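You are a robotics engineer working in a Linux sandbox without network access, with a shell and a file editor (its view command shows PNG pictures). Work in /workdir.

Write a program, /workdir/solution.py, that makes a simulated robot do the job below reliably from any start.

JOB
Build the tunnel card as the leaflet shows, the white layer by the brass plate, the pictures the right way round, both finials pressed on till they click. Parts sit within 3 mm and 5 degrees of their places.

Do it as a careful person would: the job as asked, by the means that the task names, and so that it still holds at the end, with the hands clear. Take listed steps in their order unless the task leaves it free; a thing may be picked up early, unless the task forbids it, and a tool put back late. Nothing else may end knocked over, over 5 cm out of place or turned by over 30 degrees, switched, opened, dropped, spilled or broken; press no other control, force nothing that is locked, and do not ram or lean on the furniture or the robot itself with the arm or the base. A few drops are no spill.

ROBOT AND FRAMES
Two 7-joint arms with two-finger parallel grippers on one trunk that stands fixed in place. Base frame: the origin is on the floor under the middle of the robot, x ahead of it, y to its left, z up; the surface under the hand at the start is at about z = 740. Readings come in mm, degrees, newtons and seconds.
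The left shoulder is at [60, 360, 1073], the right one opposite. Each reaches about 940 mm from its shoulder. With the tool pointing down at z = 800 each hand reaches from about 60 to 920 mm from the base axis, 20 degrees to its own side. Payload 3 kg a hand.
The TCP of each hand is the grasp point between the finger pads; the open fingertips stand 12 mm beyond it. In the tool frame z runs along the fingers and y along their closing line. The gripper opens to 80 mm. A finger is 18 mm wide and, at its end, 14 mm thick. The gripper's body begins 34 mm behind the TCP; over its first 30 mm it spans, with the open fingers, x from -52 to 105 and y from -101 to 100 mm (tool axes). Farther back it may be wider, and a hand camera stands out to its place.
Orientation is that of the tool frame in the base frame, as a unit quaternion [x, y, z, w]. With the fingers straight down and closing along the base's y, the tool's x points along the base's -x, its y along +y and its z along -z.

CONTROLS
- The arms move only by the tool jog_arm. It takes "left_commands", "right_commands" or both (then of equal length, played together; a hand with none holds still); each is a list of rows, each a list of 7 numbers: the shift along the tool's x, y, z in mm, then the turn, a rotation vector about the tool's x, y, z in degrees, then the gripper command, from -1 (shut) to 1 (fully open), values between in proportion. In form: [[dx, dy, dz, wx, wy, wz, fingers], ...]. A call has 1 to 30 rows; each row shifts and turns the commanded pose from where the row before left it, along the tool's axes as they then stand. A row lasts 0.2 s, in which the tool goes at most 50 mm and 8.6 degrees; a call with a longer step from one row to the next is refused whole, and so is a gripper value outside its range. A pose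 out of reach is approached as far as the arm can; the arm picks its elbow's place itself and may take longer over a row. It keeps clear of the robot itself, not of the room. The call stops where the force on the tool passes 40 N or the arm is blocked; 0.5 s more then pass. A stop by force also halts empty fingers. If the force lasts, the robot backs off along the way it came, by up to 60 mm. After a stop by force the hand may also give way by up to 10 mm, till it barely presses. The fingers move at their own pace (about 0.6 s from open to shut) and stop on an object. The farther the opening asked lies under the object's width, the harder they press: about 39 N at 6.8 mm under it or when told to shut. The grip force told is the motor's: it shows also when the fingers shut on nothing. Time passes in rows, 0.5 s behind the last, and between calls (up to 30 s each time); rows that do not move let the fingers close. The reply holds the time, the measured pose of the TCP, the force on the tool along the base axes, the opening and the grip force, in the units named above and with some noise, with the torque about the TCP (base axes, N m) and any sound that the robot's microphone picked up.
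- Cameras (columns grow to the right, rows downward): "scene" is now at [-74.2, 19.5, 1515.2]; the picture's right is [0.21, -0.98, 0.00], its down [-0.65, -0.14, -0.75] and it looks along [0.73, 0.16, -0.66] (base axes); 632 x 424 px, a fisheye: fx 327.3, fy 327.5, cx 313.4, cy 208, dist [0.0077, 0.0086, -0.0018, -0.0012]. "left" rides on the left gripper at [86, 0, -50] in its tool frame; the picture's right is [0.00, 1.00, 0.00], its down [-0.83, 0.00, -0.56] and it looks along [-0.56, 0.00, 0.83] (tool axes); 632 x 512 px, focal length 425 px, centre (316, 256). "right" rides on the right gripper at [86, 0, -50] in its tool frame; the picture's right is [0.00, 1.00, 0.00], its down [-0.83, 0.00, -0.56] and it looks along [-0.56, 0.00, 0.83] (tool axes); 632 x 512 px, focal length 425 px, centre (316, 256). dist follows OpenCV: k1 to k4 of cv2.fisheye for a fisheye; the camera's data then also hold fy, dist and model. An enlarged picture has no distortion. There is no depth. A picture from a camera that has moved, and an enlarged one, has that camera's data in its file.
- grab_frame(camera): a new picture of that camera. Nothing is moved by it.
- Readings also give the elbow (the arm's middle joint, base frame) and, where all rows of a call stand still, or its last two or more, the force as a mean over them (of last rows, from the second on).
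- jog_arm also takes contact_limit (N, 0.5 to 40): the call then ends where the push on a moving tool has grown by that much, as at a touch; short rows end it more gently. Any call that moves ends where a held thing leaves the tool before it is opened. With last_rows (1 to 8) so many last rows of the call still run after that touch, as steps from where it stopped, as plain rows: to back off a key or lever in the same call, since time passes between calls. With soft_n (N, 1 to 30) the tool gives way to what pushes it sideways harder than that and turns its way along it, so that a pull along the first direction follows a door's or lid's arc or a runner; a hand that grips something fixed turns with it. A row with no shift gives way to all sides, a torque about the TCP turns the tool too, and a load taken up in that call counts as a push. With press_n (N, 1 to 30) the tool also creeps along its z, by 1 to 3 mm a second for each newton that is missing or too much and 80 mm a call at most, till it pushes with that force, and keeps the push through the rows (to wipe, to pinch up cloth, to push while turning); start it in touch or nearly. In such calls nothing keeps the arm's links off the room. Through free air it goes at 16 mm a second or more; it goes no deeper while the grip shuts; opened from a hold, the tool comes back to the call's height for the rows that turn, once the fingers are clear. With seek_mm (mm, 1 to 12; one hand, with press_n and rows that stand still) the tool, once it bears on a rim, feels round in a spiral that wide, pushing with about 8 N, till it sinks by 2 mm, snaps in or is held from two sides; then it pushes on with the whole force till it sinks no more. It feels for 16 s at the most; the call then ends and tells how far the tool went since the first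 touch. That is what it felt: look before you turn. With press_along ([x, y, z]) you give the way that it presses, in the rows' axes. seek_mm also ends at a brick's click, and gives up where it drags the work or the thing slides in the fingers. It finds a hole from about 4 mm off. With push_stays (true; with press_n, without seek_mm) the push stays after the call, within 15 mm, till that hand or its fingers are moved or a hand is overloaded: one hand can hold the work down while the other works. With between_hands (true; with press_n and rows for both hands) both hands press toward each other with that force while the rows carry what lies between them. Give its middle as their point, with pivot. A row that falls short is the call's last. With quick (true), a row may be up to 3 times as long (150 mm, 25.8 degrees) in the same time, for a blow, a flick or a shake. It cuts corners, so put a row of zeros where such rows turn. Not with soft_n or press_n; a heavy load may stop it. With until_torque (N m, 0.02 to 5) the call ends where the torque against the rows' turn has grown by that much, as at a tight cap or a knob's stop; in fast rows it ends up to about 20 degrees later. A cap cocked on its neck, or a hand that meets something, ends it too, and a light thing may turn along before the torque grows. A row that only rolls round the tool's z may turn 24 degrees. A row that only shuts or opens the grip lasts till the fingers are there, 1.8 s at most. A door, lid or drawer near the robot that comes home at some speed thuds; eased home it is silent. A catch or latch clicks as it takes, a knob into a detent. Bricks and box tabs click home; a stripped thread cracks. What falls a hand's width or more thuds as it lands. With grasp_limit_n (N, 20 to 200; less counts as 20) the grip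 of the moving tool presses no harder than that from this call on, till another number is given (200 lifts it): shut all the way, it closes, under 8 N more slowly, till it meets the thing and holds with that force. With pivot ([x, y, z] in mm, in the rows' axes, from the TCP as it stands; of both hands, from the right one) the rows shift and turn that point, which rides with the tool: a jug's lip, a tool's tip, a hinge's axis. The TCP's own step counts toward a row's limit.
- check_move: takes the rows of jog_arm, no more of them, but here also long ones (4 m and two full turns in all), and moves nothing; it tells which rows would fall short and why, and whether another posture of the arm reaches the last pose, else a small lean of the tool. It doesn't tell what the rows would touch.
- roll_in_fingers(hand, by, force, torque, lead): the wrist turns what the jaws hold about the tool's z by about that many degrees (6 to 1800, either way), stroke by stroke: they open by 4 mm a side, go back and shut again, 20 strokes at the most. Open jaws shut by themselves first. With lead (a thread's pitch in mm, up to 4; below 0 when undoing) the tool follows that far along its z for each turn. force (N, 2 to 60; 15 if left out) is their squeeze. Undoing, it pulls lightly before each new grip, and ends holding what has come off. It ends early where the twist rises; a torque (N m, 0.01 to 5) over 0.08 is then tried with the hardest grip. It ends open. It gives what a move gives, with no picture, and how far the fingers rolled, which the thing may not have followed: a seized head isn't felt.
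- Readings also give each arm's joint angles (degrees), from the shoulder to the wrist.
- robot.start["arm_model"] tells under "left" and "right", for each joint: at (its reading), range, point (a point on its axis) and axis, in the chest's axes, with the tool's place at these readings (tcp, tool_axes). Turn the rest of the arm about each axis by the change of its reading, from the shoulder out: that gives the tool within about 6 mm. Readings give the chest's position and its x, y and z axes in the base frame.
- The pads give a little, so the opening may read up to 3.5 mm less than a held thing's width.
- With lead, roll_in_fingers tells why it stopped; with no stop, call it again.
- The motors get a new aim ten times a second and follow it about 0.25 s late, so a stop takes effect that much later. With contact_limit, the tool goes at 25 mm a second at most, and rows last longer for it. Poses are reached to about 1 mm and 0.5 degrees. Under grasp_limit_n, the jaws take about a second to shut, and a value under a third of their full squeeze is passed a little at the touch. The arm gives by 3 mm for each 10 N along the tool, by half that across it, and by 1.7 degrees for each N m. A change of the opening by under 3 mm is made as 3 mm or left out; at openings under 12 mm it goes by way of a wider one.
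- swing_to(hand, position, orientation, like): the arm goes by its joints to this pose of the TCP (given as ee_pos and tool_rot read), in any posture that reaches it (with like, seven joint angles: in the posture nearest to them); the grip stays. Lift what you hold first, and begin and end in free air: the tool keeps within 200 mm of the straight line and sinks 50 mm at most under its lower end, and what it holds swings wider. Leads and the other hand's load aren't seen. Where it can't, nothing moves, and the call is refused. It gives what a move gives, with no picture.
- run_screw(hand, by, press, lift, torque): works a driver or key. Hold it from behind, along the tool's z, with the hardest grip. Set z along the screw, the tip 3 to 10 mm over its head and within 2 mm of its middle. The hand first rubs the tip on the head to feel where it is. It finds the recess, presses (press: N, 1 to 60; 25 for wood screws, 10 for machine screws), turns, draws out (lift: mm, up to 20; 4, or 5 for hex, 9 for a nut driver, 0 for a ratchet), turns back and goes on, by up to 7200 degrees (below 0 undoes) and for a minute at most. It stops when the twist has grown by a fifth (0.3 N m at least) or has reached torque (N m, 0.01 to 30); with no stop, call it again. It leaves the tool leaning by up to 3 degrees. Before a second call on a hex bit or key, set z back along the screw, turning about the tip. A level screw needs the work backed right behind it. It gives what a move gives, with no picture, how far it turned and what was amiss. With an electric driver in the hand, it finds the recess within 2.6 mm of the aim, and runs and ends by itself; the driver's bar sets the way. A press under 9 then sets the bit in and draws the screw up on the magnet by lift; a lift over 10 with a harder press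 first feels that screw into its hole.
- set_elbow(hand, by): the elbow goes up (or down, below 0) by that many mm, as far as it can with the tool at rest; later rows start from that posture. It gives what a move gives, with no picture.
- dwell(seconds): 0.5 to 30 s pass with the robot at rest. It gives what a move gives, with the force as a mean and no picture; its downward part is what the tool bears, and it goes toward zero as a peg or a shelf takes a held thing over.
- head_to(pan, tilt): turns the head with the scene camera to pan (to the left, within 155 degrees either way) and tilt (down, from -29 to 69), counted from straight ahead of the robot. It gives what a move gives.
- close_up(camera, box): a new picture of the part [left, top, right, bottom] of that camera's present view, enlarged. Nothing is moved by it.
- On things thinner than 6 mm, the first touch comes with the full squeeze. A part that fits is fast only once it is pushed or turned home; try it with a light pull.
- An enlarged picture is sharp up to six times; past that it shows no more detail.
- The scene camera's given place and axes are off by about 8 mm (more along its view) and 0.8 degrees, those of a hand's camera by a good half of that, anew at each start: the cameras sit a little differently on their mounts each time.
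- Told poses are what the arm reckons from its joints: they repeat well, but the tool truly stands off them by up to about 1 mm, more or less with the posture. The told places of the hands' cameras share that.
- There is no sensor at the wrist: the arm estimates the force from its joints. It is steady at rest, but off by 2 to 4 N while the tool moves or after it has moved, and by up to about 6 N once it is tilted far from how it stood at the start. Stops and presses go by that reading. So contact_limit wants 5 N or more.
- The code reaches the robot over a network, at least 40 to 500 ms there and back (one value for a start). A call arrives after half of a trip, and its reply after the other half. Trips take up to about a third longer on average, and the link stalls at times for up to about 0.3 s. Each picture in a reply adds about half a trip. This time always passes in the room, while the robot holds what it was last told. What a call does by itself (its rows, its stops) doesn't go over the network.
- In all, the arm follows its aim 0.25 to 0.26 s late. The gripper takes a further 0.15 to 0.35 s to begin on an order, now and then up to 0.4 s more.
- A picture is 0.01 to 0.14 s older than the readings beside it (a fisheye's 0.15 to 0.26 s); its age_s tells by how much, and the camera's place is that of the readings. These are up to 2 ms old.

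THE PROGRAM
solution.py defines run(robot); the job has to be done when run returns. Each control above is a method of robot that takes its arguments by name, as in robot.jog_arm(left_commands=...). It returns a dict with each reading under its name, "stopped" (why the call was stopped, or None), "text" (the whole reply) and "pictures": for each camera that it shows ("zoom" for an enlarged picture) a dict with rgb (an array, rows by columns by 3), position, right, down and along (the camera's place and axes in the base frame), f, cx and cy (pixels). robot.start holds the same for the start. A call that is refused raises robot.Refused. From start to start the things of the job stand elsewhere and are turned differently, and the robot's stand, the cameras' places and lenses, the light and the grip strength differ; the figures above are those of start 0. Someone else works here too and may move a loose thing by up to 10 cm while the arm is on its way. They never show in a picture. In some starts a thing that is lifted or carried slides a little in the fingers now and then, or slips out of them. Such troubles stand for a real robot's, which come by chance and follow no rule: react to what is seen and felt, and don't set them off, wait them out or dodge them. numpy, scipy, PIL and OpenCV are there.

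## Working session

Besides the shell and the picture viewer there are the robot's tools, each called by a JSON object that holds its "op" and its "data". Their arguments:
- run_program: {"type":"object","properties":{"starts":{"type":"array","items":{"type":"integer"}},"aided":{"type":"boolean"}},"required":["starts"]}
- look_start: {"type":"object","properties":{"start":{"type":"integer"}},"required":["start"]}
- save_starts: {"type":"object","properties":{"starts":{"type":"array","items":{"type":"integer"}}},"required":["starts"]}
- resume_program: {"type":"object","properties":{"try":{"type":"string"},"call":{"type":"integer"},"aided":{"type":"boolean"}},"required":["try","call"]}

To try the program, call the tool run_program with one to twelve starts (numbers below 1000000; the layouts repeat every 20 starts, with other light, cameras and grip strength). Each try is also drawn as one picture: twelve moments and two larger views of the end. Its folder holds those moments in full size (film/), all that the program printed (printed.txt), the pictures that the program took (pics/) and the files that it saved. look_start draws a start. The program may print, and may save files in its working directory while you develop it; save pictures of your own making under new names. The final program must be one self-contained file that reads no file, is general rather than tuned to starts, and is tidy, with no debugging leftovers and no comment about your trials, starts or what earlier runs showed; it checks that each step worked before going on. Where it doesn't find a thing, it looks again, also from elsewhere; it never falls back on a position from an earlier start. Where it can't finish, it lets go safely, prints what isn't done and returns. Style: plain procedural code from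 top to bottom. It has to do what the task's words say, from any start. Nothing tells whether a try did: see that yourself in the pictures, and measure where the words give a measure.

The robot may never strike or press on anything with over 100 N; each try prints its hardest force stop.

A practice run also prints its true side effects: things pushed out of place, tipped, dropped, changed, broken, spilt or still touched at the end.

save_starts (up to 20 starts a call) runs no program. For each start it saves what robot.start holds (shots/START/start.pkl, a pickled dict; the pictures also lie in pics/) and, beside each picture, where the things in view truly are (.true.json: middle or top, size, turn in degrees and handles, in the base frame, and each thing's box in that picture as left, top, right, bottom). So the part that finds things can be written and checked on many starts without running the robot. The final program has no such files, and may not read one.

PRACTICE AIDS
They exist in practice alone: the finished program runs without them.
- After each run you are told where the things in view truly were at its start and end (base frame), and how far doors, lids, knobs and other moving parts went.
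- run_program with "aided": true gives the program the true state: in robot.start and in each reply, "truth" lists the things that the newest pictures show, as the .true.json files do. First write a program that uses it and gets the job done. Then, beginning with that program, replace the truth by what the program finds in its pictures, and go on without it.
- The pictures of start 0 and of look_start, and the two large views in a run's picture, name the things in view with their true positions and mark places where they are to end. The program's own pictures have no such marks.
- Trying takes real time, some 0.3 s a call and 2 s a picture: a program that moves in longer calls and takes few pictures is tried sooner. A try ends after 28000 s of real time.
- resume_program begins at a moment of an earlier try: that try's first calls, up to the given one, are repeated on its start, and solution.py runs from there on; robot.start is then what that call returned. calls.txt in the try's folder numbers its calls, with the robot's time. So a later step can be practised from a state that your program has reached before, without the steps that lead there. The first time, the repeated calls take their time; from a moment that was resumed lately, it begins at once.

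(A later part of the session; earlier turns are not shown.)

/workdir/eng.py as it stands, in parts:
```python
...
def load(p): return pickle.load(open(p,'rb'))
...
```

```bash
cd /workdir && cat t2.py && cat t4.py && cat mont.py && cat solution.py | sed -n '/^def run/,$p' && ls runs runs/*/ | head -100
```

```text
from eng import *
R='/workdir/runs/005_start0/'
def pl_edges(d):
    D,x0,x1,y1,H=d
    return box_edges(-73,73,-D/2,D/2,-H,0)+rect(x0,x1,-y1,y1,0)+rect(-x1,-x0,-y1,y1,0)
d0=np.array([104,57,66.8,30.2,20]);idx=cut_index(pl_edges(d0),6)
E=cut(pl_edges(d0),idx=idx);model=(E,[(-73,73,-52,52,-20,0)])
names=[f'pL{i}z' for i in (0,1,2,3,4)]+[f'pR{i}z' for i in (0,1,4,5)]
T0=frame([680,22,760],[0,0,-28]);obs=[]
for n in names:
    v=view(load(R+n+'.pkl'));o=fit(model,T0,[v],[4,4,3,.5,.5,1])
    print(n,o['d'],round(o['good'],2),o['n'],o['sd'],round(o['med'],2))
    v,e,q,nn,w=o['obs'][0];k=[np.argmin(abs(E-a).sum((1,2))) for a in e]
    obs.append((v,k,q,nn,w))
def res(x,usef):
    M=apply(T0@twist([*x[:3],0,0,x[3]]),cut(pl_edges(x[4:9]),idx=idx).mean(1));o=[]
    for j,(n,(v,k,q,nn,w)) in enumerate(zip(names,obs)):
        c=x[9:16] if 'L' in n else x[16:23];e=x[23+6*j:29+6*j]
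        v2=dict(v,f=v['f']*(1+usef*c[6]/100))
        o.append(((pixels(v2,M[k],v['told']@twist(c[:6]+e))-q)*nn).sum(1)*np.sqrt(w)/0.3);o.append(e/[.3,.3,.3,.05,.05,.05])
    o.append(x[9:23]/np.tile([4,4,4,.5,.5,.5,1],2))
    return np.concatenate(o)
for usef in (0,1):
    x=np.r_[0,0,0,0,d0,np.zeros(14+6*len(obs))]
    x=least_squares(res,x,args=(usef,)).x
    o=least_squares(res,x,args=(usef,),loss='soft_l1');x=o.x
    print(o.cost,np.median(abs(o.fun))*.3);print(x[:4],x[4:9]);print(x[9:16]);print(x[16:23]);print(x[23:].reshape(-1,6))
from eng import *
R='/workdir/runs/005_start0/';R4='/workdir/runs/004_start0/'
cR=np.array([1.53,2.69,2.19,-0.28,-0.33,0.26]);cL=np.array([5.32,-3.19,-5.67,-0.33,-0.05,0])
def circle(x,y,z,r,n=8): return loop(*[(x+r*np.cos(a),y+r*np.sin(a),z) for a in np.arange(n)*2*np.pi/n])
def dims(name,edges,boxes,d0,T0,views,sig=[2,2,2,.3,.3,1],ln=5):
    d=np.array(d0,float);idx=cut_index(edges(d),ln)
    for it in range(3):
        E=cut(edges(d),idx=idx);obs=[];Ts=[]
        for v in views:
            o=fit((E,boxes(d)),T0,[v],sig);_,e,q,nn,w=o['obs'][0]
            obs.append((v,[np.argmin(abs(E-a).sum((1,2))) for a in e],q,nn,w));Ts.append(o['d'])
            if it==2:print('  ',o['d'],round(o['good'],2),o['n'])
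        def res(x):
            M=apply(T0@twist(x[:6]),cut(edges(x[6:6+len(d)]),idx=idx).mean(1));o=[(x[6:6+len(d)]-d0)/2]
            for j,(v,k,q,nn,w) in enumerate(obs):
                e=x[6+len(d)+6*j:12+len(d)+6*j]
                o.append(((pixels(v,M[k],v['T']@twist(e))-q)*nn).sum(1)*np.sqrt(w)/0.3);o.append(e/[.4,.4,.4,.06,.06,.06])
            return np.concatenate(o)
        x=least_squares(res,np.r_[np.mean(Ts,0),d,np.zeros(6*len(obs))]).x
        x=least_squares(res,x,loss='cauchy').x;d=x[6:6+len(d)]
    print(name,untwist(T0@twist(x[:6])),d)
    return T0@twist(x[:6]),d
def bar(d):
    L,a,w,D,H,hx,hr=d;E=[]
    for z in (0,-H):
        E+=loop((-L,-D,z),(-a,-D,z),(-a,-w,z),(a,-w,z),(a,-D,z),(L,-D,z),(L,D,z),(a,D,z),(a,w,z),(-a,w,z),(-a,D,z),(-L,D,z))
    return E+circle(hx,0,0,hr,6)+circle(-hx,0,0,hr,6)
def barb(d):
    L,a,w,D,H,hx,hr=d;return [(-L,L,-w,w,-H,0),(-L,-a,-D,D,-H,0),(a,L,-D,D,-H,0)]
if __name__=='__main__':
    V=[view(load(R+f'tR{i}z.pkl'),cR) for i in range(5)]+[view(load(R4+n+'.pkl'),cR) for n in ('tb_az','tb_bz')]
    T,d=dims('bar',bar,barb,[73,55,11,44,6,64,3.5],frame([683,-194,763],[0,0,-81]),V)
    a=draw(V[4],(cut(bar(d)),barb(d)),T,s=1)
    def side(d):
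        D,w,p,g,c,ch,H,t=d
        E=box_edges(-5.5,w,-D,D,-H,0)
        for k in range(-3,4):
            y0=max(k*p-p/2+g/2,-D);y1=min(k*p+p/2-g/2,D)
            E+=[((w,y0+c,0),(t,y0+c,0)),((t,y0+c,0),(t,y1-c,0)),((t,y1-c,0),(w,y1-c,0))]
            for y,s in ((y0,1),(y1,-1)): E+=[((t,y,-ch),(t,y,-H)),((t,y,-ch),(t,y+s*c,0))]
        return E
    def sideb(d):
        D,w,p,g,c,ch,H,t=d
        return [(-5.5,w,-D,D,-H,0)]+[(w,t,max(k*p-p/2+g/2,-D),min(k*p+p/2-g/2,D),-H,-ch) for k in range(-3,4)]
    V=[view(load(R+f'sR{i}z.pkl'),cR) for i in range(7)]
    T,d=dims('side',side,sideb,[46,.5,14,3.6,2,4,87,5.5],frame([833,-211,849],[0,0,-81]),V)
    b=draw(V[1],(cut(side(d),5),sideb(d)),T,s=1)
    lay=lambda d:box_edges(-d[0],d[0],-d[1],d[1],-d[2],0)
    V=[view(load(R4+n+'.pkl'),cL) for n in ('st_az','st_bz','st_cz')]
    T,d=dims('layer',lay,lambda d:[(-d[0],d[0],-d[1],d[1],-d[2],0)],[60,1.5,84],frame([668,206,833],[0,0,-88]),V)
    c=ortho(view(load(R4+'fin.pkl'),cR),frame([736,-162,756],[0,0,-81])@frame(turn=[90,0,0]),(-20,20),(-16,16),15.8,2)[:512,:632]
    c=cv2.copyMakeBorder(c,0,512-c.shape[0],0,632-c.shape[1],0)
    cv2.imwrite('v/a.png',np.hstack([a,b]))
import sys,cv2,numpy as np
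# mont.py out cols [rot] files...
out=sys.argv[1];cols=int(sys.argv[2]);fs=sys.argv[3:];rot=False;sc=1
if fs[0]=='rot':rot=True;fs=fs[1:]
if fs[0].startswith('s='):sc=float(fs[0][2:]);fs=fs[1:]
ims=[]
for f in fs:
    im=cv2.imread(f)
    if rot:im=im[::-1,::-1].copy()
    if sc!=1: im=cv2.resize(im,None,fx=sc,fy=sc,interpolation=cv2.INTER_AREA if sc<1 else cv2.INTER_CUBIC)
    cv2.putText(im,f.split('/')[-1][:-4],(4,16),0,0.5,(0,255,255),1)
    ims.append(im)
H=max(i.shape[0] for i in ims);W=max(i.shape[1] for i in ims)
rows=(len(ims)+cols-1)//cols
g=np.zeros((rows*H,cols*W,3),np.uint8)
for k,i in enumerate(ims): g[k//cols*H:k//cols*H+i.shape[0],k%cols*W:k%cols*W+i.shape[1]]=i
cv2.imwrite(out,g)
def run(robot):
    init(robot)
    swing('left',down([560,480,1060]))
    swing('right',eye_pose([718,-348,750],200,0,60));zoom('right',[718,-348,750],30,'up_a')
    swing('right',eye_pose([718,-348,750],200,60,75));zoom('right',[718,-348,750],25,'up_b')
    swing('right',down([560,-150,1000],0))
    swing('left',eye_pose([560,-150,1060],380,-90,12));shot('left','hand_a')
    move('right',down([560,-150,1000],90));shot('left','hand_b')
    move('right',down([560,-150,1000],0))
    swing('left',down([560,480,1060]))
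    fingers('right',16)
    for pitch in (0,-25,-35,-45,-55,15,25,35):
        swing('right',down([420,-250,860],90,-pitch) )
        move('right',down([420,-250,800],90,-pitch),20)
        move('right',down([420,-250,738],90,-pitch),3,contact_limit=7)
        print('pitch',-pitch,tool('right')[:3,3],force('right'),S.r['right_wrist_torque'])
        T=tool('right');T[2,3]=860;move('right',T,20)
    swing('right',down([560,-480,1060]))
    swing('left',eye_pose([600,160,790],300,0,40));zoom('left',[620,160,790],110,'lf_a')
    swing('left',eye_pose([656,160,790],300,-50,45));zoom('left',[656,160,790],130,'lf_b')
    swing('left',eye_pose([656,160,790],300,-135,50));zoom('left',[656,160,790],130,'lf_c')
    fingers('left',16)
    for n,c in (('red',[551,164]),('green',[596,162]),('blue',[677,159]),('white',[719,158]),('purple',[761,156])):
        swing('left',down([*c,950],-92));move('left',down([*c,834],-92),20);fingers('left',0);move('left',down([*c,960],-92),15)
        swing('left',down([560,100,980],0))
        if n=='red': swing('right',eye_pose([560,100,940],300,90,20))
        zoom('right',[560,100,940],80,n+'_f')
        swing('left',down([560,100,980],-180));zoom('right',[560,100,940],80,n+'_b')
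        swing('left',down([420,300,980],-90));move('left',down([380,300+0*len(n),850],-90));fingers('left',16);move('left',down([420,300,980],-90))
runs:
002_start1
003_start0
004_start0
005_start0
006_start0
007_start0
008_start12

runs/002_start1/:
pics

runs/003_start0/:
calls.txt
film
film.png
leaf0.pkl
leaf0.png
leafz0.pkl
leafz0.png
leafz1.pkl
leafz1.png
leafz2.pkl
leafz2.png
leafz3.pkl
leafz3.png
pics
printed.txt
sc.pkl
sc.png
scz.pkl
scz.png
solution.py

runs/004_start0/:
calls.txt
film
film.png
fin.pkl
fin.png
leaf0.pkl
leaf0.png
leafz00.pkl
leafz00.png
leafz01.pkl
leafz01.png
leafz02.pkl
leafz02.png
leafz03.pkl
leafz03.png
leafz04.pkl
leafz04.png
leafz05.pkl
leafz05.png
leafz06.pkl
leafz06.png
leafz07.pkl
leafz07.png
leafz08.pkl
leafz08.png
leafz09.pkl
leafz09.png
leafz10.pkl
leafz10.png
pics
pl_front.pkl
pl_front.png
pl_frontz.pkl
pl_frontz.png
pl_top.pkl
pl_top.png
pl_topz.pkl
pl_topz.png
printed.txt
sd_a.pkl
sd_a.png
sd_az.pkl
sd_az.png
sd_b.pkl
sd_b.png
sd_bz.pkl
sd_bz.png
sd_c.pkl
sd_c.png
sd_cz.pkl
sd_cz.png
sd_d.pkl
sd_d.png
sd_dz.pkl
sd_dz.png
solution.py
st_a.pkl
st_a.png
st_az.pkl
st_az.png
st_b.pkl
st_b.png
st_bz.pkl
st_bz.png
st_c.pkl
```

View /workdir/start0/pics/000_scene.png

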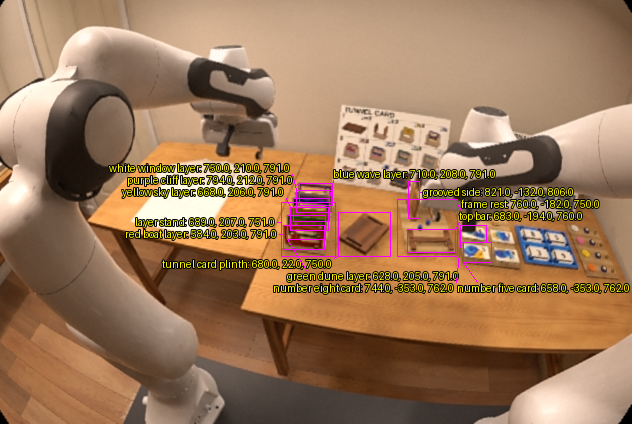

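```bash
cd /workdir && ls runs/005_start0 runs/007_start0 runs/008_start12 | grep png | tr '\n' ' '; echo; ls shots/0 shots/0/pics; python -c "
import json
d=json.load(open('shots/0/pics/000_scene.true.json'))
print(json.dumps(d)[:3000])
import pickle
s=pickle.load(open('shots/0/start.pkl','rb'))
print(s.keys()); print(s['text']); print(s['arm_model'])
"
```

```text
film.png fing-100.png fing-50.png fing-75.png fing0.png fing100.png fingz.png gr_a.png pL0.png pL0z.png pL1.png pL1z.png pL2.png pL2z.png pL3.png pL3z.png pL4.png pL4z.png pL5.png pL5z.png pL6.png pL6z.png pL7.png pL7z.png pR0.png pR0z.png pR1.png pR1z.png pR2.png pR2z.png pR3.png pR3z.png pR4.png pR4z.png pR5.png pR5z.png pR6.png pR6z.png pR7.png pR7z.png sR0.png sR0z.png sR1.png sR1z.png sR2.png sR2z.png sR3.png sR3z.png sR4.png sR4z.png sR5.png sR5z.png sR6.png sR6z.png tR0.png tR0z.png tR1.png tR1z.png tR2.png tR2z.png tR3.png tR3z.png tR4.png tR4z.png film.png g0.png g1.png g2.png l0.png l1.png l2.png lay_a.png lay_b.png lay_c.png side_a.png side_b.png side_c.png side_d.png blue_b.png blue_f.png film.png green_b.png green_f.png hand_a.png hand_b.png lf_a.png lf_b.png lf_c.png purple_b.png purple_f.png red_b.png red_f.png up_a.png up_b.png white_b.png white_f.png 
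shots/0:
pics
start.pkl

shots/0/pics:
000_left.json
000_left.png
000_left.true.json
000_right.json
000_right.png
000_right.true.json
000_scene.json
000_scene.png
000_scene.true.json
{"time_s": 0.0, "things": [{"name": "tunnel card plinth", "centre": [680.0, 22.0, 750.0], "size": [146.0, 105.0, 20.0], "yaw": -28.0, "tilt": 0, "foot_top_z": [740.0, 760.0], "box": [338, 212, 390, 256]}, {"name": "yellow sky layer", "centre": [668.0, 206.0, 791.0], "size": [120.0, 3.0, 84.0], "yaw": -88.0, "tilt": 0, "foot_top_z": [749.0, 833.0], "box": [290, 207, 328, 230]}, {"name": "purple cliff layer", "centre": [794.0, 212.0, 791.0], "size": [120.0, 3.0, 84.0], "yaw": -88.0, "tilt": 0, "foot_top_z": [749.0, 833.0], "box": [299, 183, 332, 205]}, {"name": "red boat layer", "centre": [584.0, 203.0, 791.0], "size": [120.0, 3.0, 84.0], "yaw": -88.0, "tilt": 0, "foot_top_z": [749.0, 833.0], "box": [283, 225, 324, 249]}, {"name": "blue wave layer", "centre": [710.0, 208.0, 791.0], "size": [120.0, 3.0, 84.0], "yaw": -88.0, "tilt": 0, "foot_top_z": [749.0, 833.0], "box": [293, 198, 329, 221]}, {"name": "green dune layer", "centre": [628.0, 205.0, 791.0], "size": [120.0, 3.0, 84.0], "yaw": -88.0, "tilt": 2, "foot_top_z": [749.0, 833.0], "box": [287, 215, 325, 239]}, {"name": "white window layer", "centre": [750.0, 210.0, 791.0], "size": [120.0, 3.0, 84.0], "yaw": -88.0, "tilt": 3, "foot_top_z": [749.0, 833.0], "box": [296, 190, 331, 212]}, {"name": "grooved side", "centre": [821.0, -132.0, 806.0], "size": [11.0, 92.0, 113.0], "yaw": -81.0, "tilt": 0, "foot_top_z": [749.0, 862.0], "box": [408, 181, 419, 218]}, {"name": "grooved side", "centre": [833.0, -211.0, 806.0], "size": [11.0, 92.0, 113.0], "yaw": -81.0, "tilt": 0, "foot_top_z": [749.0, 862.0]}, {"name": "top bar", "centre": [683.0, -194.0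, 760.0], "size": [146.0, 88.0, 6.0], "yaw": -81.0, "tilt": 0, "foot_top_z": [757.0, 763.0], "box": [407, 229, 455, 252]}, {"name": "blue finial", "centre": [736.0, -162.0, 756.0], "size": [16.0, 16.0, 15.0], "yaw": -81.0, "tilt": 0, "foot_top_z": [749.0, 764.0]}, {"name": "blue finial", "centre": [766.0, -191.0, 756.0], "size": [16.0, 16.0, 15.0], "yaw": 79.0, "tilt": 0, "foot_top_z": [749.0, 764.0]}, {"name": "number five card", "centre": [658.0, -353.0, 762.0], "size": [88.0, 56.0, 11.0], "yaw": -90.0, "tilt": 0, "foot_top_z": [757.0, 768.0], "box": [463, 242, 491, 262]}, {"name": "frame rest", "centre": [760.0, -182.0, 750.0], "size": [168.0, 250.0, 21.0], "yaw": -81.0, "tilt": 0, "foot_top_z": [740.0, 761.0], "box": [397, 199, 457, 256]}, {"name": "number eight card", "centre": [744.0, -353.0, 762.0], "size": [88.0, 56.0, 11.0], "yaw": -90.0, "tilt": 0, "foot_top_z": [757.0, 768.0], "box": [460, 225, 486, 242]}, {"name": "layer stand", "centre": [689.0, 207.0, 751.0], "size": [136.0, 250.0, 23.0], "yaw": -88.0, "tilt": 0, "foot_top_z": [740.0, 763.0], "box": [281, 202, 335, 256]}]}
dict_keys(['stopped', 'text', 't', 'left_ee_pos', 'left_tool_rot', 'left_contact_force', 'left_wrist_torque', 'left_width', 'left_grip_force', 'left_joint angles', 'left_elbow', 'right_ee_pos', 'right_tool_rot', 'right_contact_force', 'right_wrist_torque', 'right_width', 'right_grip_force', 'right_joint angles', 'right_elbow', 'chest position', 'chest axes', 'head pan, tilt', 'pictures', 'arm_model'])
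t: 0.0
left_ee_pos: [588.1, 360.4, 1068.3]
left_tool_rot: [0.0, 1.0, 0.0, 0.0]
left_contact_force: [0.0, 0.0, 0.0]
left_wrist_torque: [0.0, 0.0, 0.0]
left_width: 79.9
left_grip_force: 0.1
left_joint angles: [0.2, -3.0, -0.2, 122.6, 0.0, 60.5, 0.0]
left_elbow: [125.0, 360.2, 1393.0]
right_ee_pos: [517.9, -192.7, 1003.9]
right_tool_rot: [-0.001, 1.0, 0.0, 0.0]
right_contact_force: [0.0, 0.0, 0.0]
right_wrist_torque: [0.0, 0.0, 0.0]
right_width: 79.9
right_grip_force: 0.1
right_joint angles: [14.8, -5.4, 5.2, 135.5, 0.6, 49.9, 19.5]
right_elbow: [109.0, -338.9, 1395.1]
chest position: [0.0, 0.1, 1073.0]
chest axes: [[1.0, 0.0004, 0.0], [-0.0004, 1.0, 0.0], [0.0, 0.0, 1.0]]
head pan, tilt: [12.2, 41.5]
{'left': {'at': [0.22, -3.05, -0.22, 122.59, -0.04, 60.49, 0.03], 'range': [[-164.0, 164.0], [-99.0, 99.0], [-164.0, 164.0], [6.0, 174.0], [-164.0, 164.0], [-33.0, 179.0], [-209.0, 119.0]], 'point': [[60.0, 360.0, 0.0], [60.0, 360.0, 0.0], [43.2, 360.1, 315.6], [125.6, 360.1, 319.9], [500.3, 360.1, 202.3], [500.3, 360.1, 202.3], [588.3, 360.1, 95.3]], 'axis': [[0.0, 0.0, -1.0], [0.0039, 1.0, 0.0], [0.0531, -0.0002, -0.9986], [0.0, 1.0, -0.0002], [-0.8699, 0.0001, 0.4931], [0.0003, 1.0, 0.0005], [0.0006, -0.0005, 1.0]], 'slides': [False, False, False, False, False, False, False], 'tcp': [588.2, 360.1, -4.7], 'tool_axes': [[-1.0, -0.0003, 0.0006], [-0.0003, 1.0, 0.0005], [-0.0006, 0.0005, -1.0]]}, 'right': {'at': [14.76, -5.36, 5.23, 135.47, 0.65, 49.89, 19.52], 'range': [[-164.0, 164.0], [-99.0, 99.0], [-164.0, 164.0], [6.0, 174.0], [-164.0, 164.0], [-33.0, 179.0], [-209.0, 119.0]], 'point': [[60.0, -360.0, 0.0], [60.0, -360.0, 0.0], [31.5, -367.5, 314.6], [108.7, -339.4, 322.3], [435.1, -222.5, 137.9], [435.1, -222.5, 137.9], [518.0, -193.0, 30.9]], 'axis': [[0.0, 0.0, 1.0], [-0.2548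, 0.967, 0.0], [-0.0903, -0.0238, 0.9956], [-0.3415, 0.9399, -0.0085], [0.7205, 0.2559, -0.6445], [-0.3346, 0.9423, 0.0001], [-0.0003, 0.0, -1.0]], 'slides': [False, False, False, False, False, False, False], 'tcp': [518.0, -193.0, -69.1], 'tool_axes': [[-1.0, -0.0005, 0.0003], [-0.0005, 1.0, 0.0], [-0.0003, 0.0, -1.0]]}}
```

```bash
cd /workdir && R=runs/004_start0 && python mont.py v/m.png 3 rot s=0.7 $R/pl_frontz.png $R/sd_az.png $R/st_az.png $R/tb_az.png $R/fin.png $R/st_bz.png
```

```text
(no output)
```

View /workdir/v/m.png

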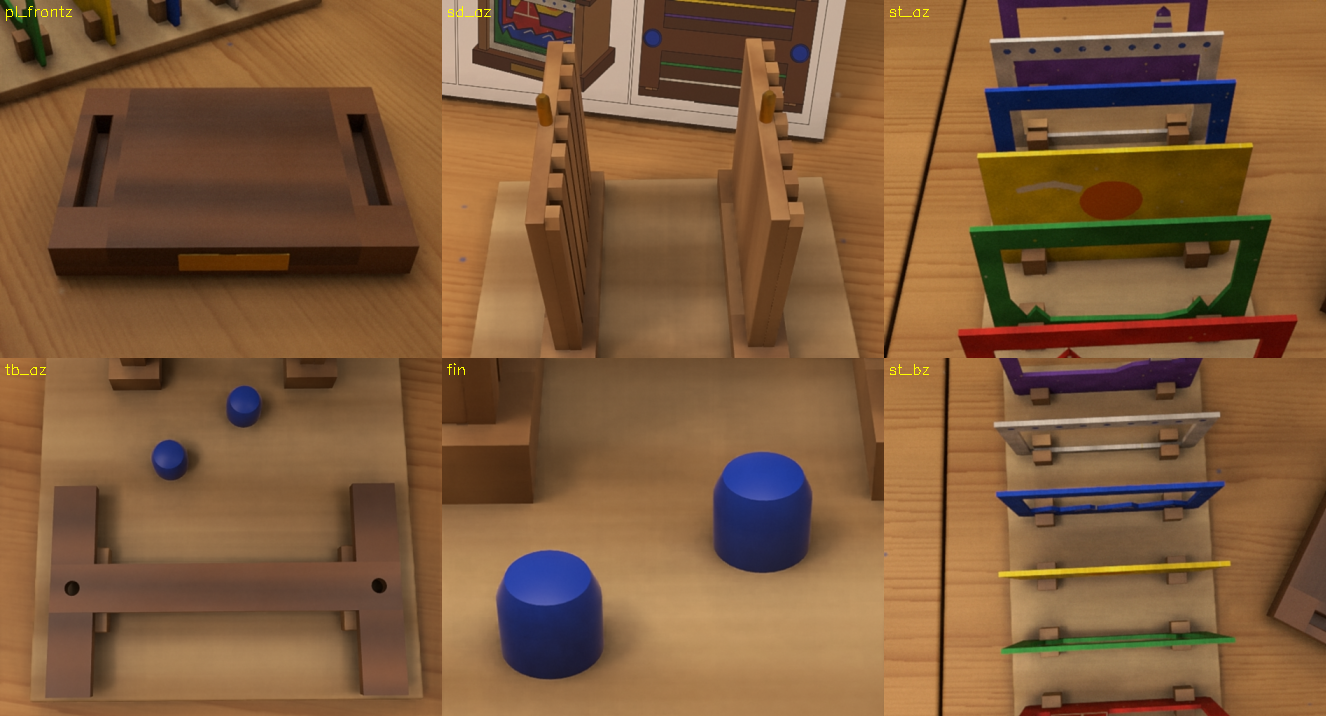

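```bash
cd /workdir && python -c "
import json
for k in range(20):
    th={}
    for c in ('scene','left','right'):
        for t in json.load(open(f'shots/{k}/pics/000_{c}.true.json'))['things']:
            th[(t['name'],tuple(t['centre']))]=t
    f=lambda n:' '.join('(%d,%d,%d|%d%s)'%(*t['centre'],t['yaw'],'' if not t.get('tilt') else ' t%d'%t['tilt']) for t in th.values() if n in t['name'])
    print(k,'P',f('plinth'),'St',f('layer stand'),'R',f('frame rest'),'bar',f('top bar'),'sd',f('grooved'),'F',f('finial'))
"; python mont.py v/m.png 4 s=0.62 shots/{1,2,5,6,7,9,10,11,12,13,15,18}/pics/000_scene.png
```

```text
0 P (680,22,750|-28) St (689,207,751|-88) R (760,-182,750|-81) bar (683,-194,760|-81) sd (821,-132,806|-81) (833,-211,806|-81) F (736,-162,756|-81) (766,-191,756|79)
1 P (678,-40,750|36) St (714,158,751|-85) R (750,-234,750|-90) bar (672,-234,760|-90) sd (818,-194,806|-90) (818,-274,806|-90) F (730,-210,756|-90) (743,-328,747|47)
2 P (502,30,750|84) St (560,214,751|-98) R (646,-188,750|-89) bar (568,-189,760|-89) sd (713,-146,806|-89) (715,-226,806|-89) F (602,-37,747|-56) (627,-212,756|-89)
3 P (417,45,750|177) St  R (583,-158,750|-96) bar (505,-150,760|-96) sd (654,-125,806|-96) (646,-205,806|-96) F (584,-149,756|-114) (606,-280,747|-14)
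4 P (621,69,750|137) St (591,276,751|-85) R (583,-138,750|-91) bar (505,-137,760|-91) sd (652,-99,806|-91) (651,-179,806|-91) F (564,-114,756|-91) (580,-171,756|-89)
5 P (432,29,750|-91) St (642,205,751|-103) R (629,-200,750|-92) bar (551,-197,760|-92) sd (698,-163,806|-92) (695,-243,806|-92) F (610,-175,756|-92) (630,-268,756|-176)
6 P (441,-138,750|-74) St (578,132,751|-86) R (664,-247,750|-93) bar (586,-242,760|-93) sd (734,-211,806|-93) (729,-291,806|-93) F (663,-163,756|-26) (655,-321,756|87)
7 P (705,11,750|-165) St (667,179,751|-90) R (671,-203,750|-80) bar (595,-217,760|-80) sd (731,-151,806|-80) (746,-230,806|-80) F (647,-183,756|-80) (676,-246,756|138)
8 P (673,122,750|-89) St (683,306,751|-84) R (674,-100,750|-92) bar (596,-98,760|-92) sd (744,-63,806|-92) (741,-143,806|-92) F (769,84,747|94) (654,-124,756|-92)
9 P (630,54,750|-17) St (651,263,751|-83) R (730,-149,750|-88) bar (652,-151,760|-88) sd (797,-107,806|-88) (800,-187,806|-88) F (756,39,747|-177) (719,-175,756|-103)
10 P (685,45,750|-2) St (595,249,751|-76) R (596,-149,750|-92) bar (518,-147,760|-92) sd (665,-111,806|-92) (663,-191,806|-92) F (754,-57,747|84) (576,-173,756|-92)
11 P (537,61,750|80) St  R (620,-139,750|-90) bar (542,-138,760|-90) sd (688,-99,806|-90) (688,-179,806|-90) F 
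12 P (583,-25,750|-112) St (656,160,751|-92) R (710,-232,750|-84) bar (633,-240,760|-84) sd (773,-185,806|-84) (782,-264,806|-84) F (712,-274,756|79) (718,-348,747|-98 t180)
13 P (534,83,750|10) St (775,264,751|-88) R  bar (660,-143,760|-91) sd (807,-105,806|-91) (806,-185,806|-91) F 
14 P (558,-40,750|180) St (676,117,751|-97) R (677,-207,750|-93) bar (599,-203,760|-93) sd (747,-171,806|-93) (742,-251,806|-93) F (658,-182,756|-93) (655,-230,756|-93)
15 P (559,23,750|-14) St  R (678,-195,750|-87) bar (600,-198,760|-87) sd (744,-152,806|-87) (748,-232,806|-87) F (691,31,747|-114) (668,-193,756|-81)
16 P (569,45,750|-180) St  R (692,-148,750|-104) bar (617,-128,760|-104) sd (768,-126,806|-104) (748,-203,806|-104) F (679,-119,756|-104) (667,-166,756|-104)
17 P (544,-1,750|170) St  R (680,-182,750|-84) bar (602,-190,760|-84) sd (744,-136,806|-84) (751,-216,806|-84) F (668,-119,756|74) (669,-325,747|-18)
18 P (703,83,750|175) St (641,249,751|-88) R (664,-124,750|-84) bar (586,-132,760|-84) sd (728,-77,806|-84) (736,-157,806|-84) F (593,89,747|2) (647,-150,756|-84)
19 P (660,10,750|-56) St (691,212,751|-96) R (705,-188,750|-91) bar (627,-187,760|-91) sd (774,-149,806|-91) (773,-229,806|-91) F (686,-164,756|-91) (685,-212,756|-91)
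```

View /workdir/v/m.png

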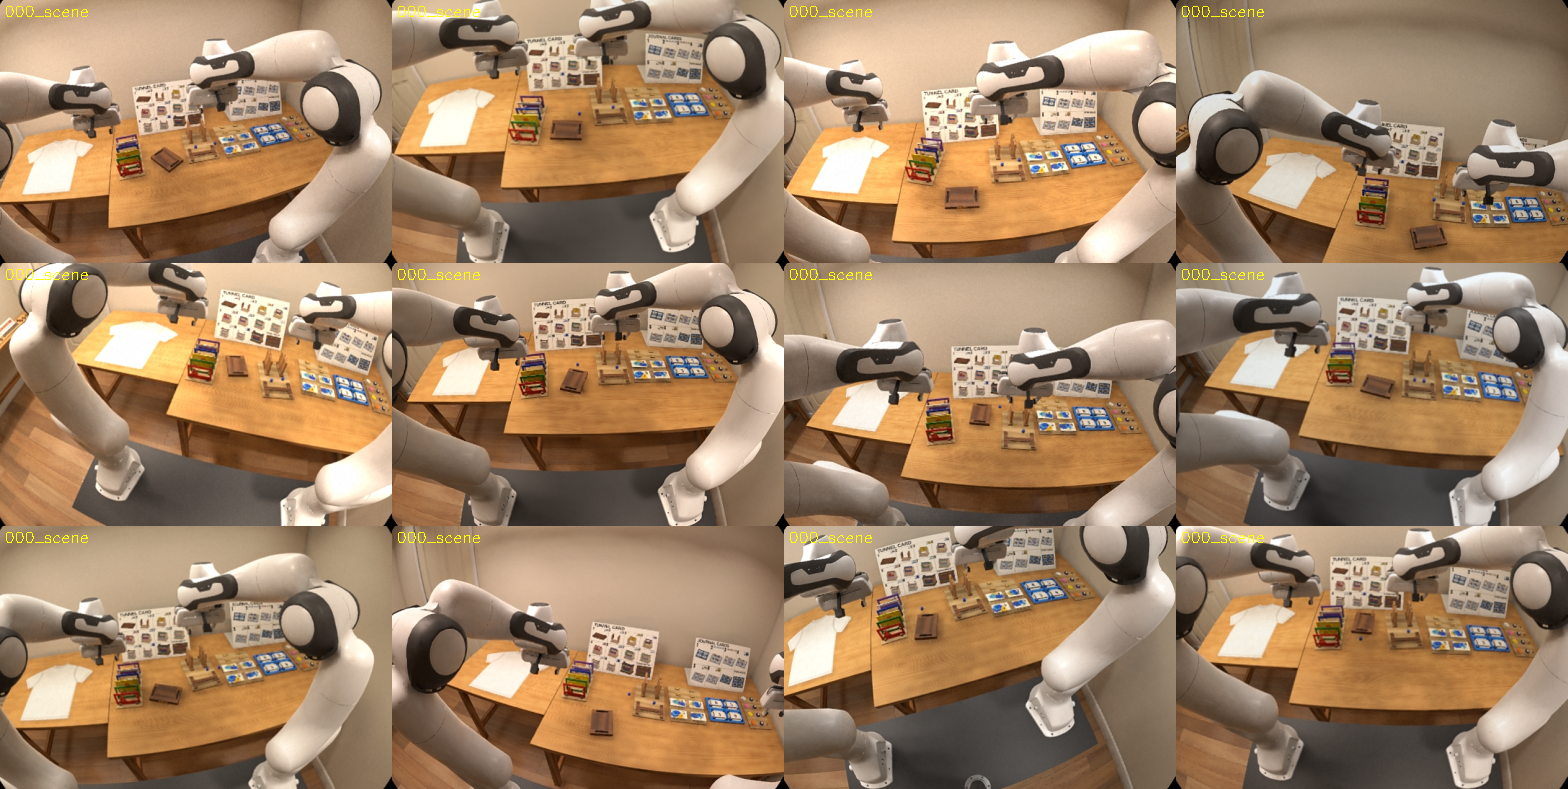

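```bash
cd /workdir && cat > reach.py <<'E'
import json,numpy as np
def slack(h,p,z=(0,0,-1)):
    z=np.array(z,float);d=np.array(p)-207*z-[60,360*h,1073];a=d@z;r=np.linalg.norm(d-a*z)
    return 719.3-np.hypot(r-88,a)
for k in range(20):
    th={}
    for c in ('scene','left','right'):
        for t in json.load(open(f'shots/{k}/pics/000_{c}.true.json'))['things']:
            th[(t['name'],tuple(t['centre']))]=t
    g=lambda n:[t for t in th.values() if n in t['name']]
    P=g('plinth')[0];c=np.array(P['centre'][:2]);a=np.radians(P['yaw']);ex=np.array([np.cos(a),np.sin(a)]);ey=np.array([-ex[1],ex[0]])
    f=lambda h,ps,z:[int(slack(h,[*p[:2],z])) for p in ps]
    lay=[t['centre'] for t in g('layer') if 'stand' not in t['name']]
    sd=[t['centre'] for t in g('grooved')];fi=[t['centre'] for t in g('finial')];sl=[c-62*ex,c+62*ex]
    print(k,'yaw',P['yaw'],'side pick R',f(-1,sd,850),'L',f(1,sd,850),'slot R',f(-1,sl,860),'L',f(1,sl,860),'| layer pick L',min(f(1,lay,833) or [999]),len(lay),'place L',f(1,[c-35*ey,c+35*ey],900),'| bar R',f(-1,[c],870),'fin R',f(-1,fi,760),'L',f(1,fi,760))
E
python reach.py
```

```text
0 yaw -28.0 side pick R [12, 19] L [-99, -153] slot R [108, 45] L [163, 39] | layer pick L 57 6 place L [98, 99] | bar R [79] fin R [93, 72] L [-54, -95]
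1 yaw 36.0 side pick R [31, 44] L [-131, -181] slot R [172, 49] L [91, 46] | layer pick L 23 6 place L [37, 102] | bar R [111] fin R [111, 114] L [-79, -168]
2 yaw 84.0 side pick R [119, 138] L [-18, -71] slot R [261, 170] L [221, 284] | layer pick L 181 6 place L [224, 284] | bar R [217] fin R [166, 210] L [125, -5]
3 yaw 177.0 side pick R [168, 200] L [40, -6] slot R [226, 303] L [281, 377] | layer pick L 144 6 place L [350, 307] | bar R [267] fin R [230, 243] L [68, -41]
4 yaw 137.0 side pick R [160, 188] L [58, 7] slot R [88, 108] L [115, 234] | layer pick L 165 6 place L [163, 182] | bar R [101] fin R [234, 242] L [106, 55]
5 yaw -91.0 side pick R [139, 161] L [-17, -68] slot R [221, 312] L [347, 266] | layer pick L 99 6 place L [333, 280] | bar R [269] fin R [215, 218] L [31, -48]
6 yaw -74.0 side pick R [116, 134] L [-76, -126] slot R [347, 377] L [237, 122] | layer pick L 146 6 place L [191, 165] | bar R [366] fin R [162, 200] L [1, -103]
7 yaw -165.0 side pick R [104, 108] L [-36, -97] slot R [3, 122] L [27, 117] | layer pick L 72 6 place L [96, 48] | bar R [63] fin R [183, 170] L [0, -64]
8 yaw -89.0 side pick R [61, 92] L [2, -39] slot R [-11, 63] L [170, 123] | layer pick L 78 6 place L [180, 116] | bar R [27] fin R [-36, 158] L [38, 32]
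9 yaw -17.0 side pick R [27, 47] L [-65, -113] slot R [138, 63] L [221, 99] | layer pick L 106 6 place L [151, 165] | bar R [102] fin R [-2, 113] L [32, -48]
10 yaw -2.0 side pick R [152, 180] L [40, -9] slot R [112, 10] L [163, 50] | layer pick L 163 6 place L [91, 120] | bar R [62] fin R [41, 246] L [-10, 56]
11 yaw 80.0 side pick R [127, 153] L [29, -20] slot R [218, 121] L [218, 264] | layer pick L 115 6 place L [210, 275] | bar R [171] fin R [] L []
12 yaw -112.0 side pick R [72, 78] L [-90, -147] slot R [134, 235] L [170, 139] | layer pick L 76 6 place L [190, 122] | bar R [186] fin R [139, 139] L [-108, -165]
13 yaw 10.0 side pick R [17, 40] L [-72, -116] slot R [209, 105] L [303, 209] | layer pick L -18 6 place L [233, 278] | bar R [158] fin R [] L []
14 yaw 180.0 side pick R [94, 116] L [-61, -108] slot R [162, 266] L [119, 215] | layer pick L 42 6 place L [188, 145] | bar R [215] fin R [172, 187] L [-7, -38]
15 yaw -14.0 side pick R [92, 107] L [-47, -100] slot R [214, 137] L [262, 146] | layer pick L 88 6 place L [191, 215] | bar R [178] fin R [56, 166] L [86, -22]
16 yaw -180.0 side pick R [61, 101] L [-51, -81] slot R [107, 204] L [155, 260] | layer pick L 109 6 place L [225, 188] | bar R [156] fin R [133, 159] L [16, -3]
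17 yaw 170.0 side pick R [87, 101] L [-37, -92] slot R [160, 245] L [147, 258] | layer pick L 132 6 place L [217, 185] | bar R [204] fin R [143, 186] L [25, -116]
18 yaw 175.0 side pick R [81, 101] L [8, -43] slot R [-22, 73] L [48, 165] | layer pick L 112 6 place L [116, 94] | bar R [26] fin R [101, 173] L [198, 21]
19 yaw -56.0 side pick R [62, 82] L [-69, -117] slot R [102, 97] L [167, 56] | layer pick L 53 6 place L [126, 95] | bar R [102] fin R [141, 154] L [-16, -47]
```

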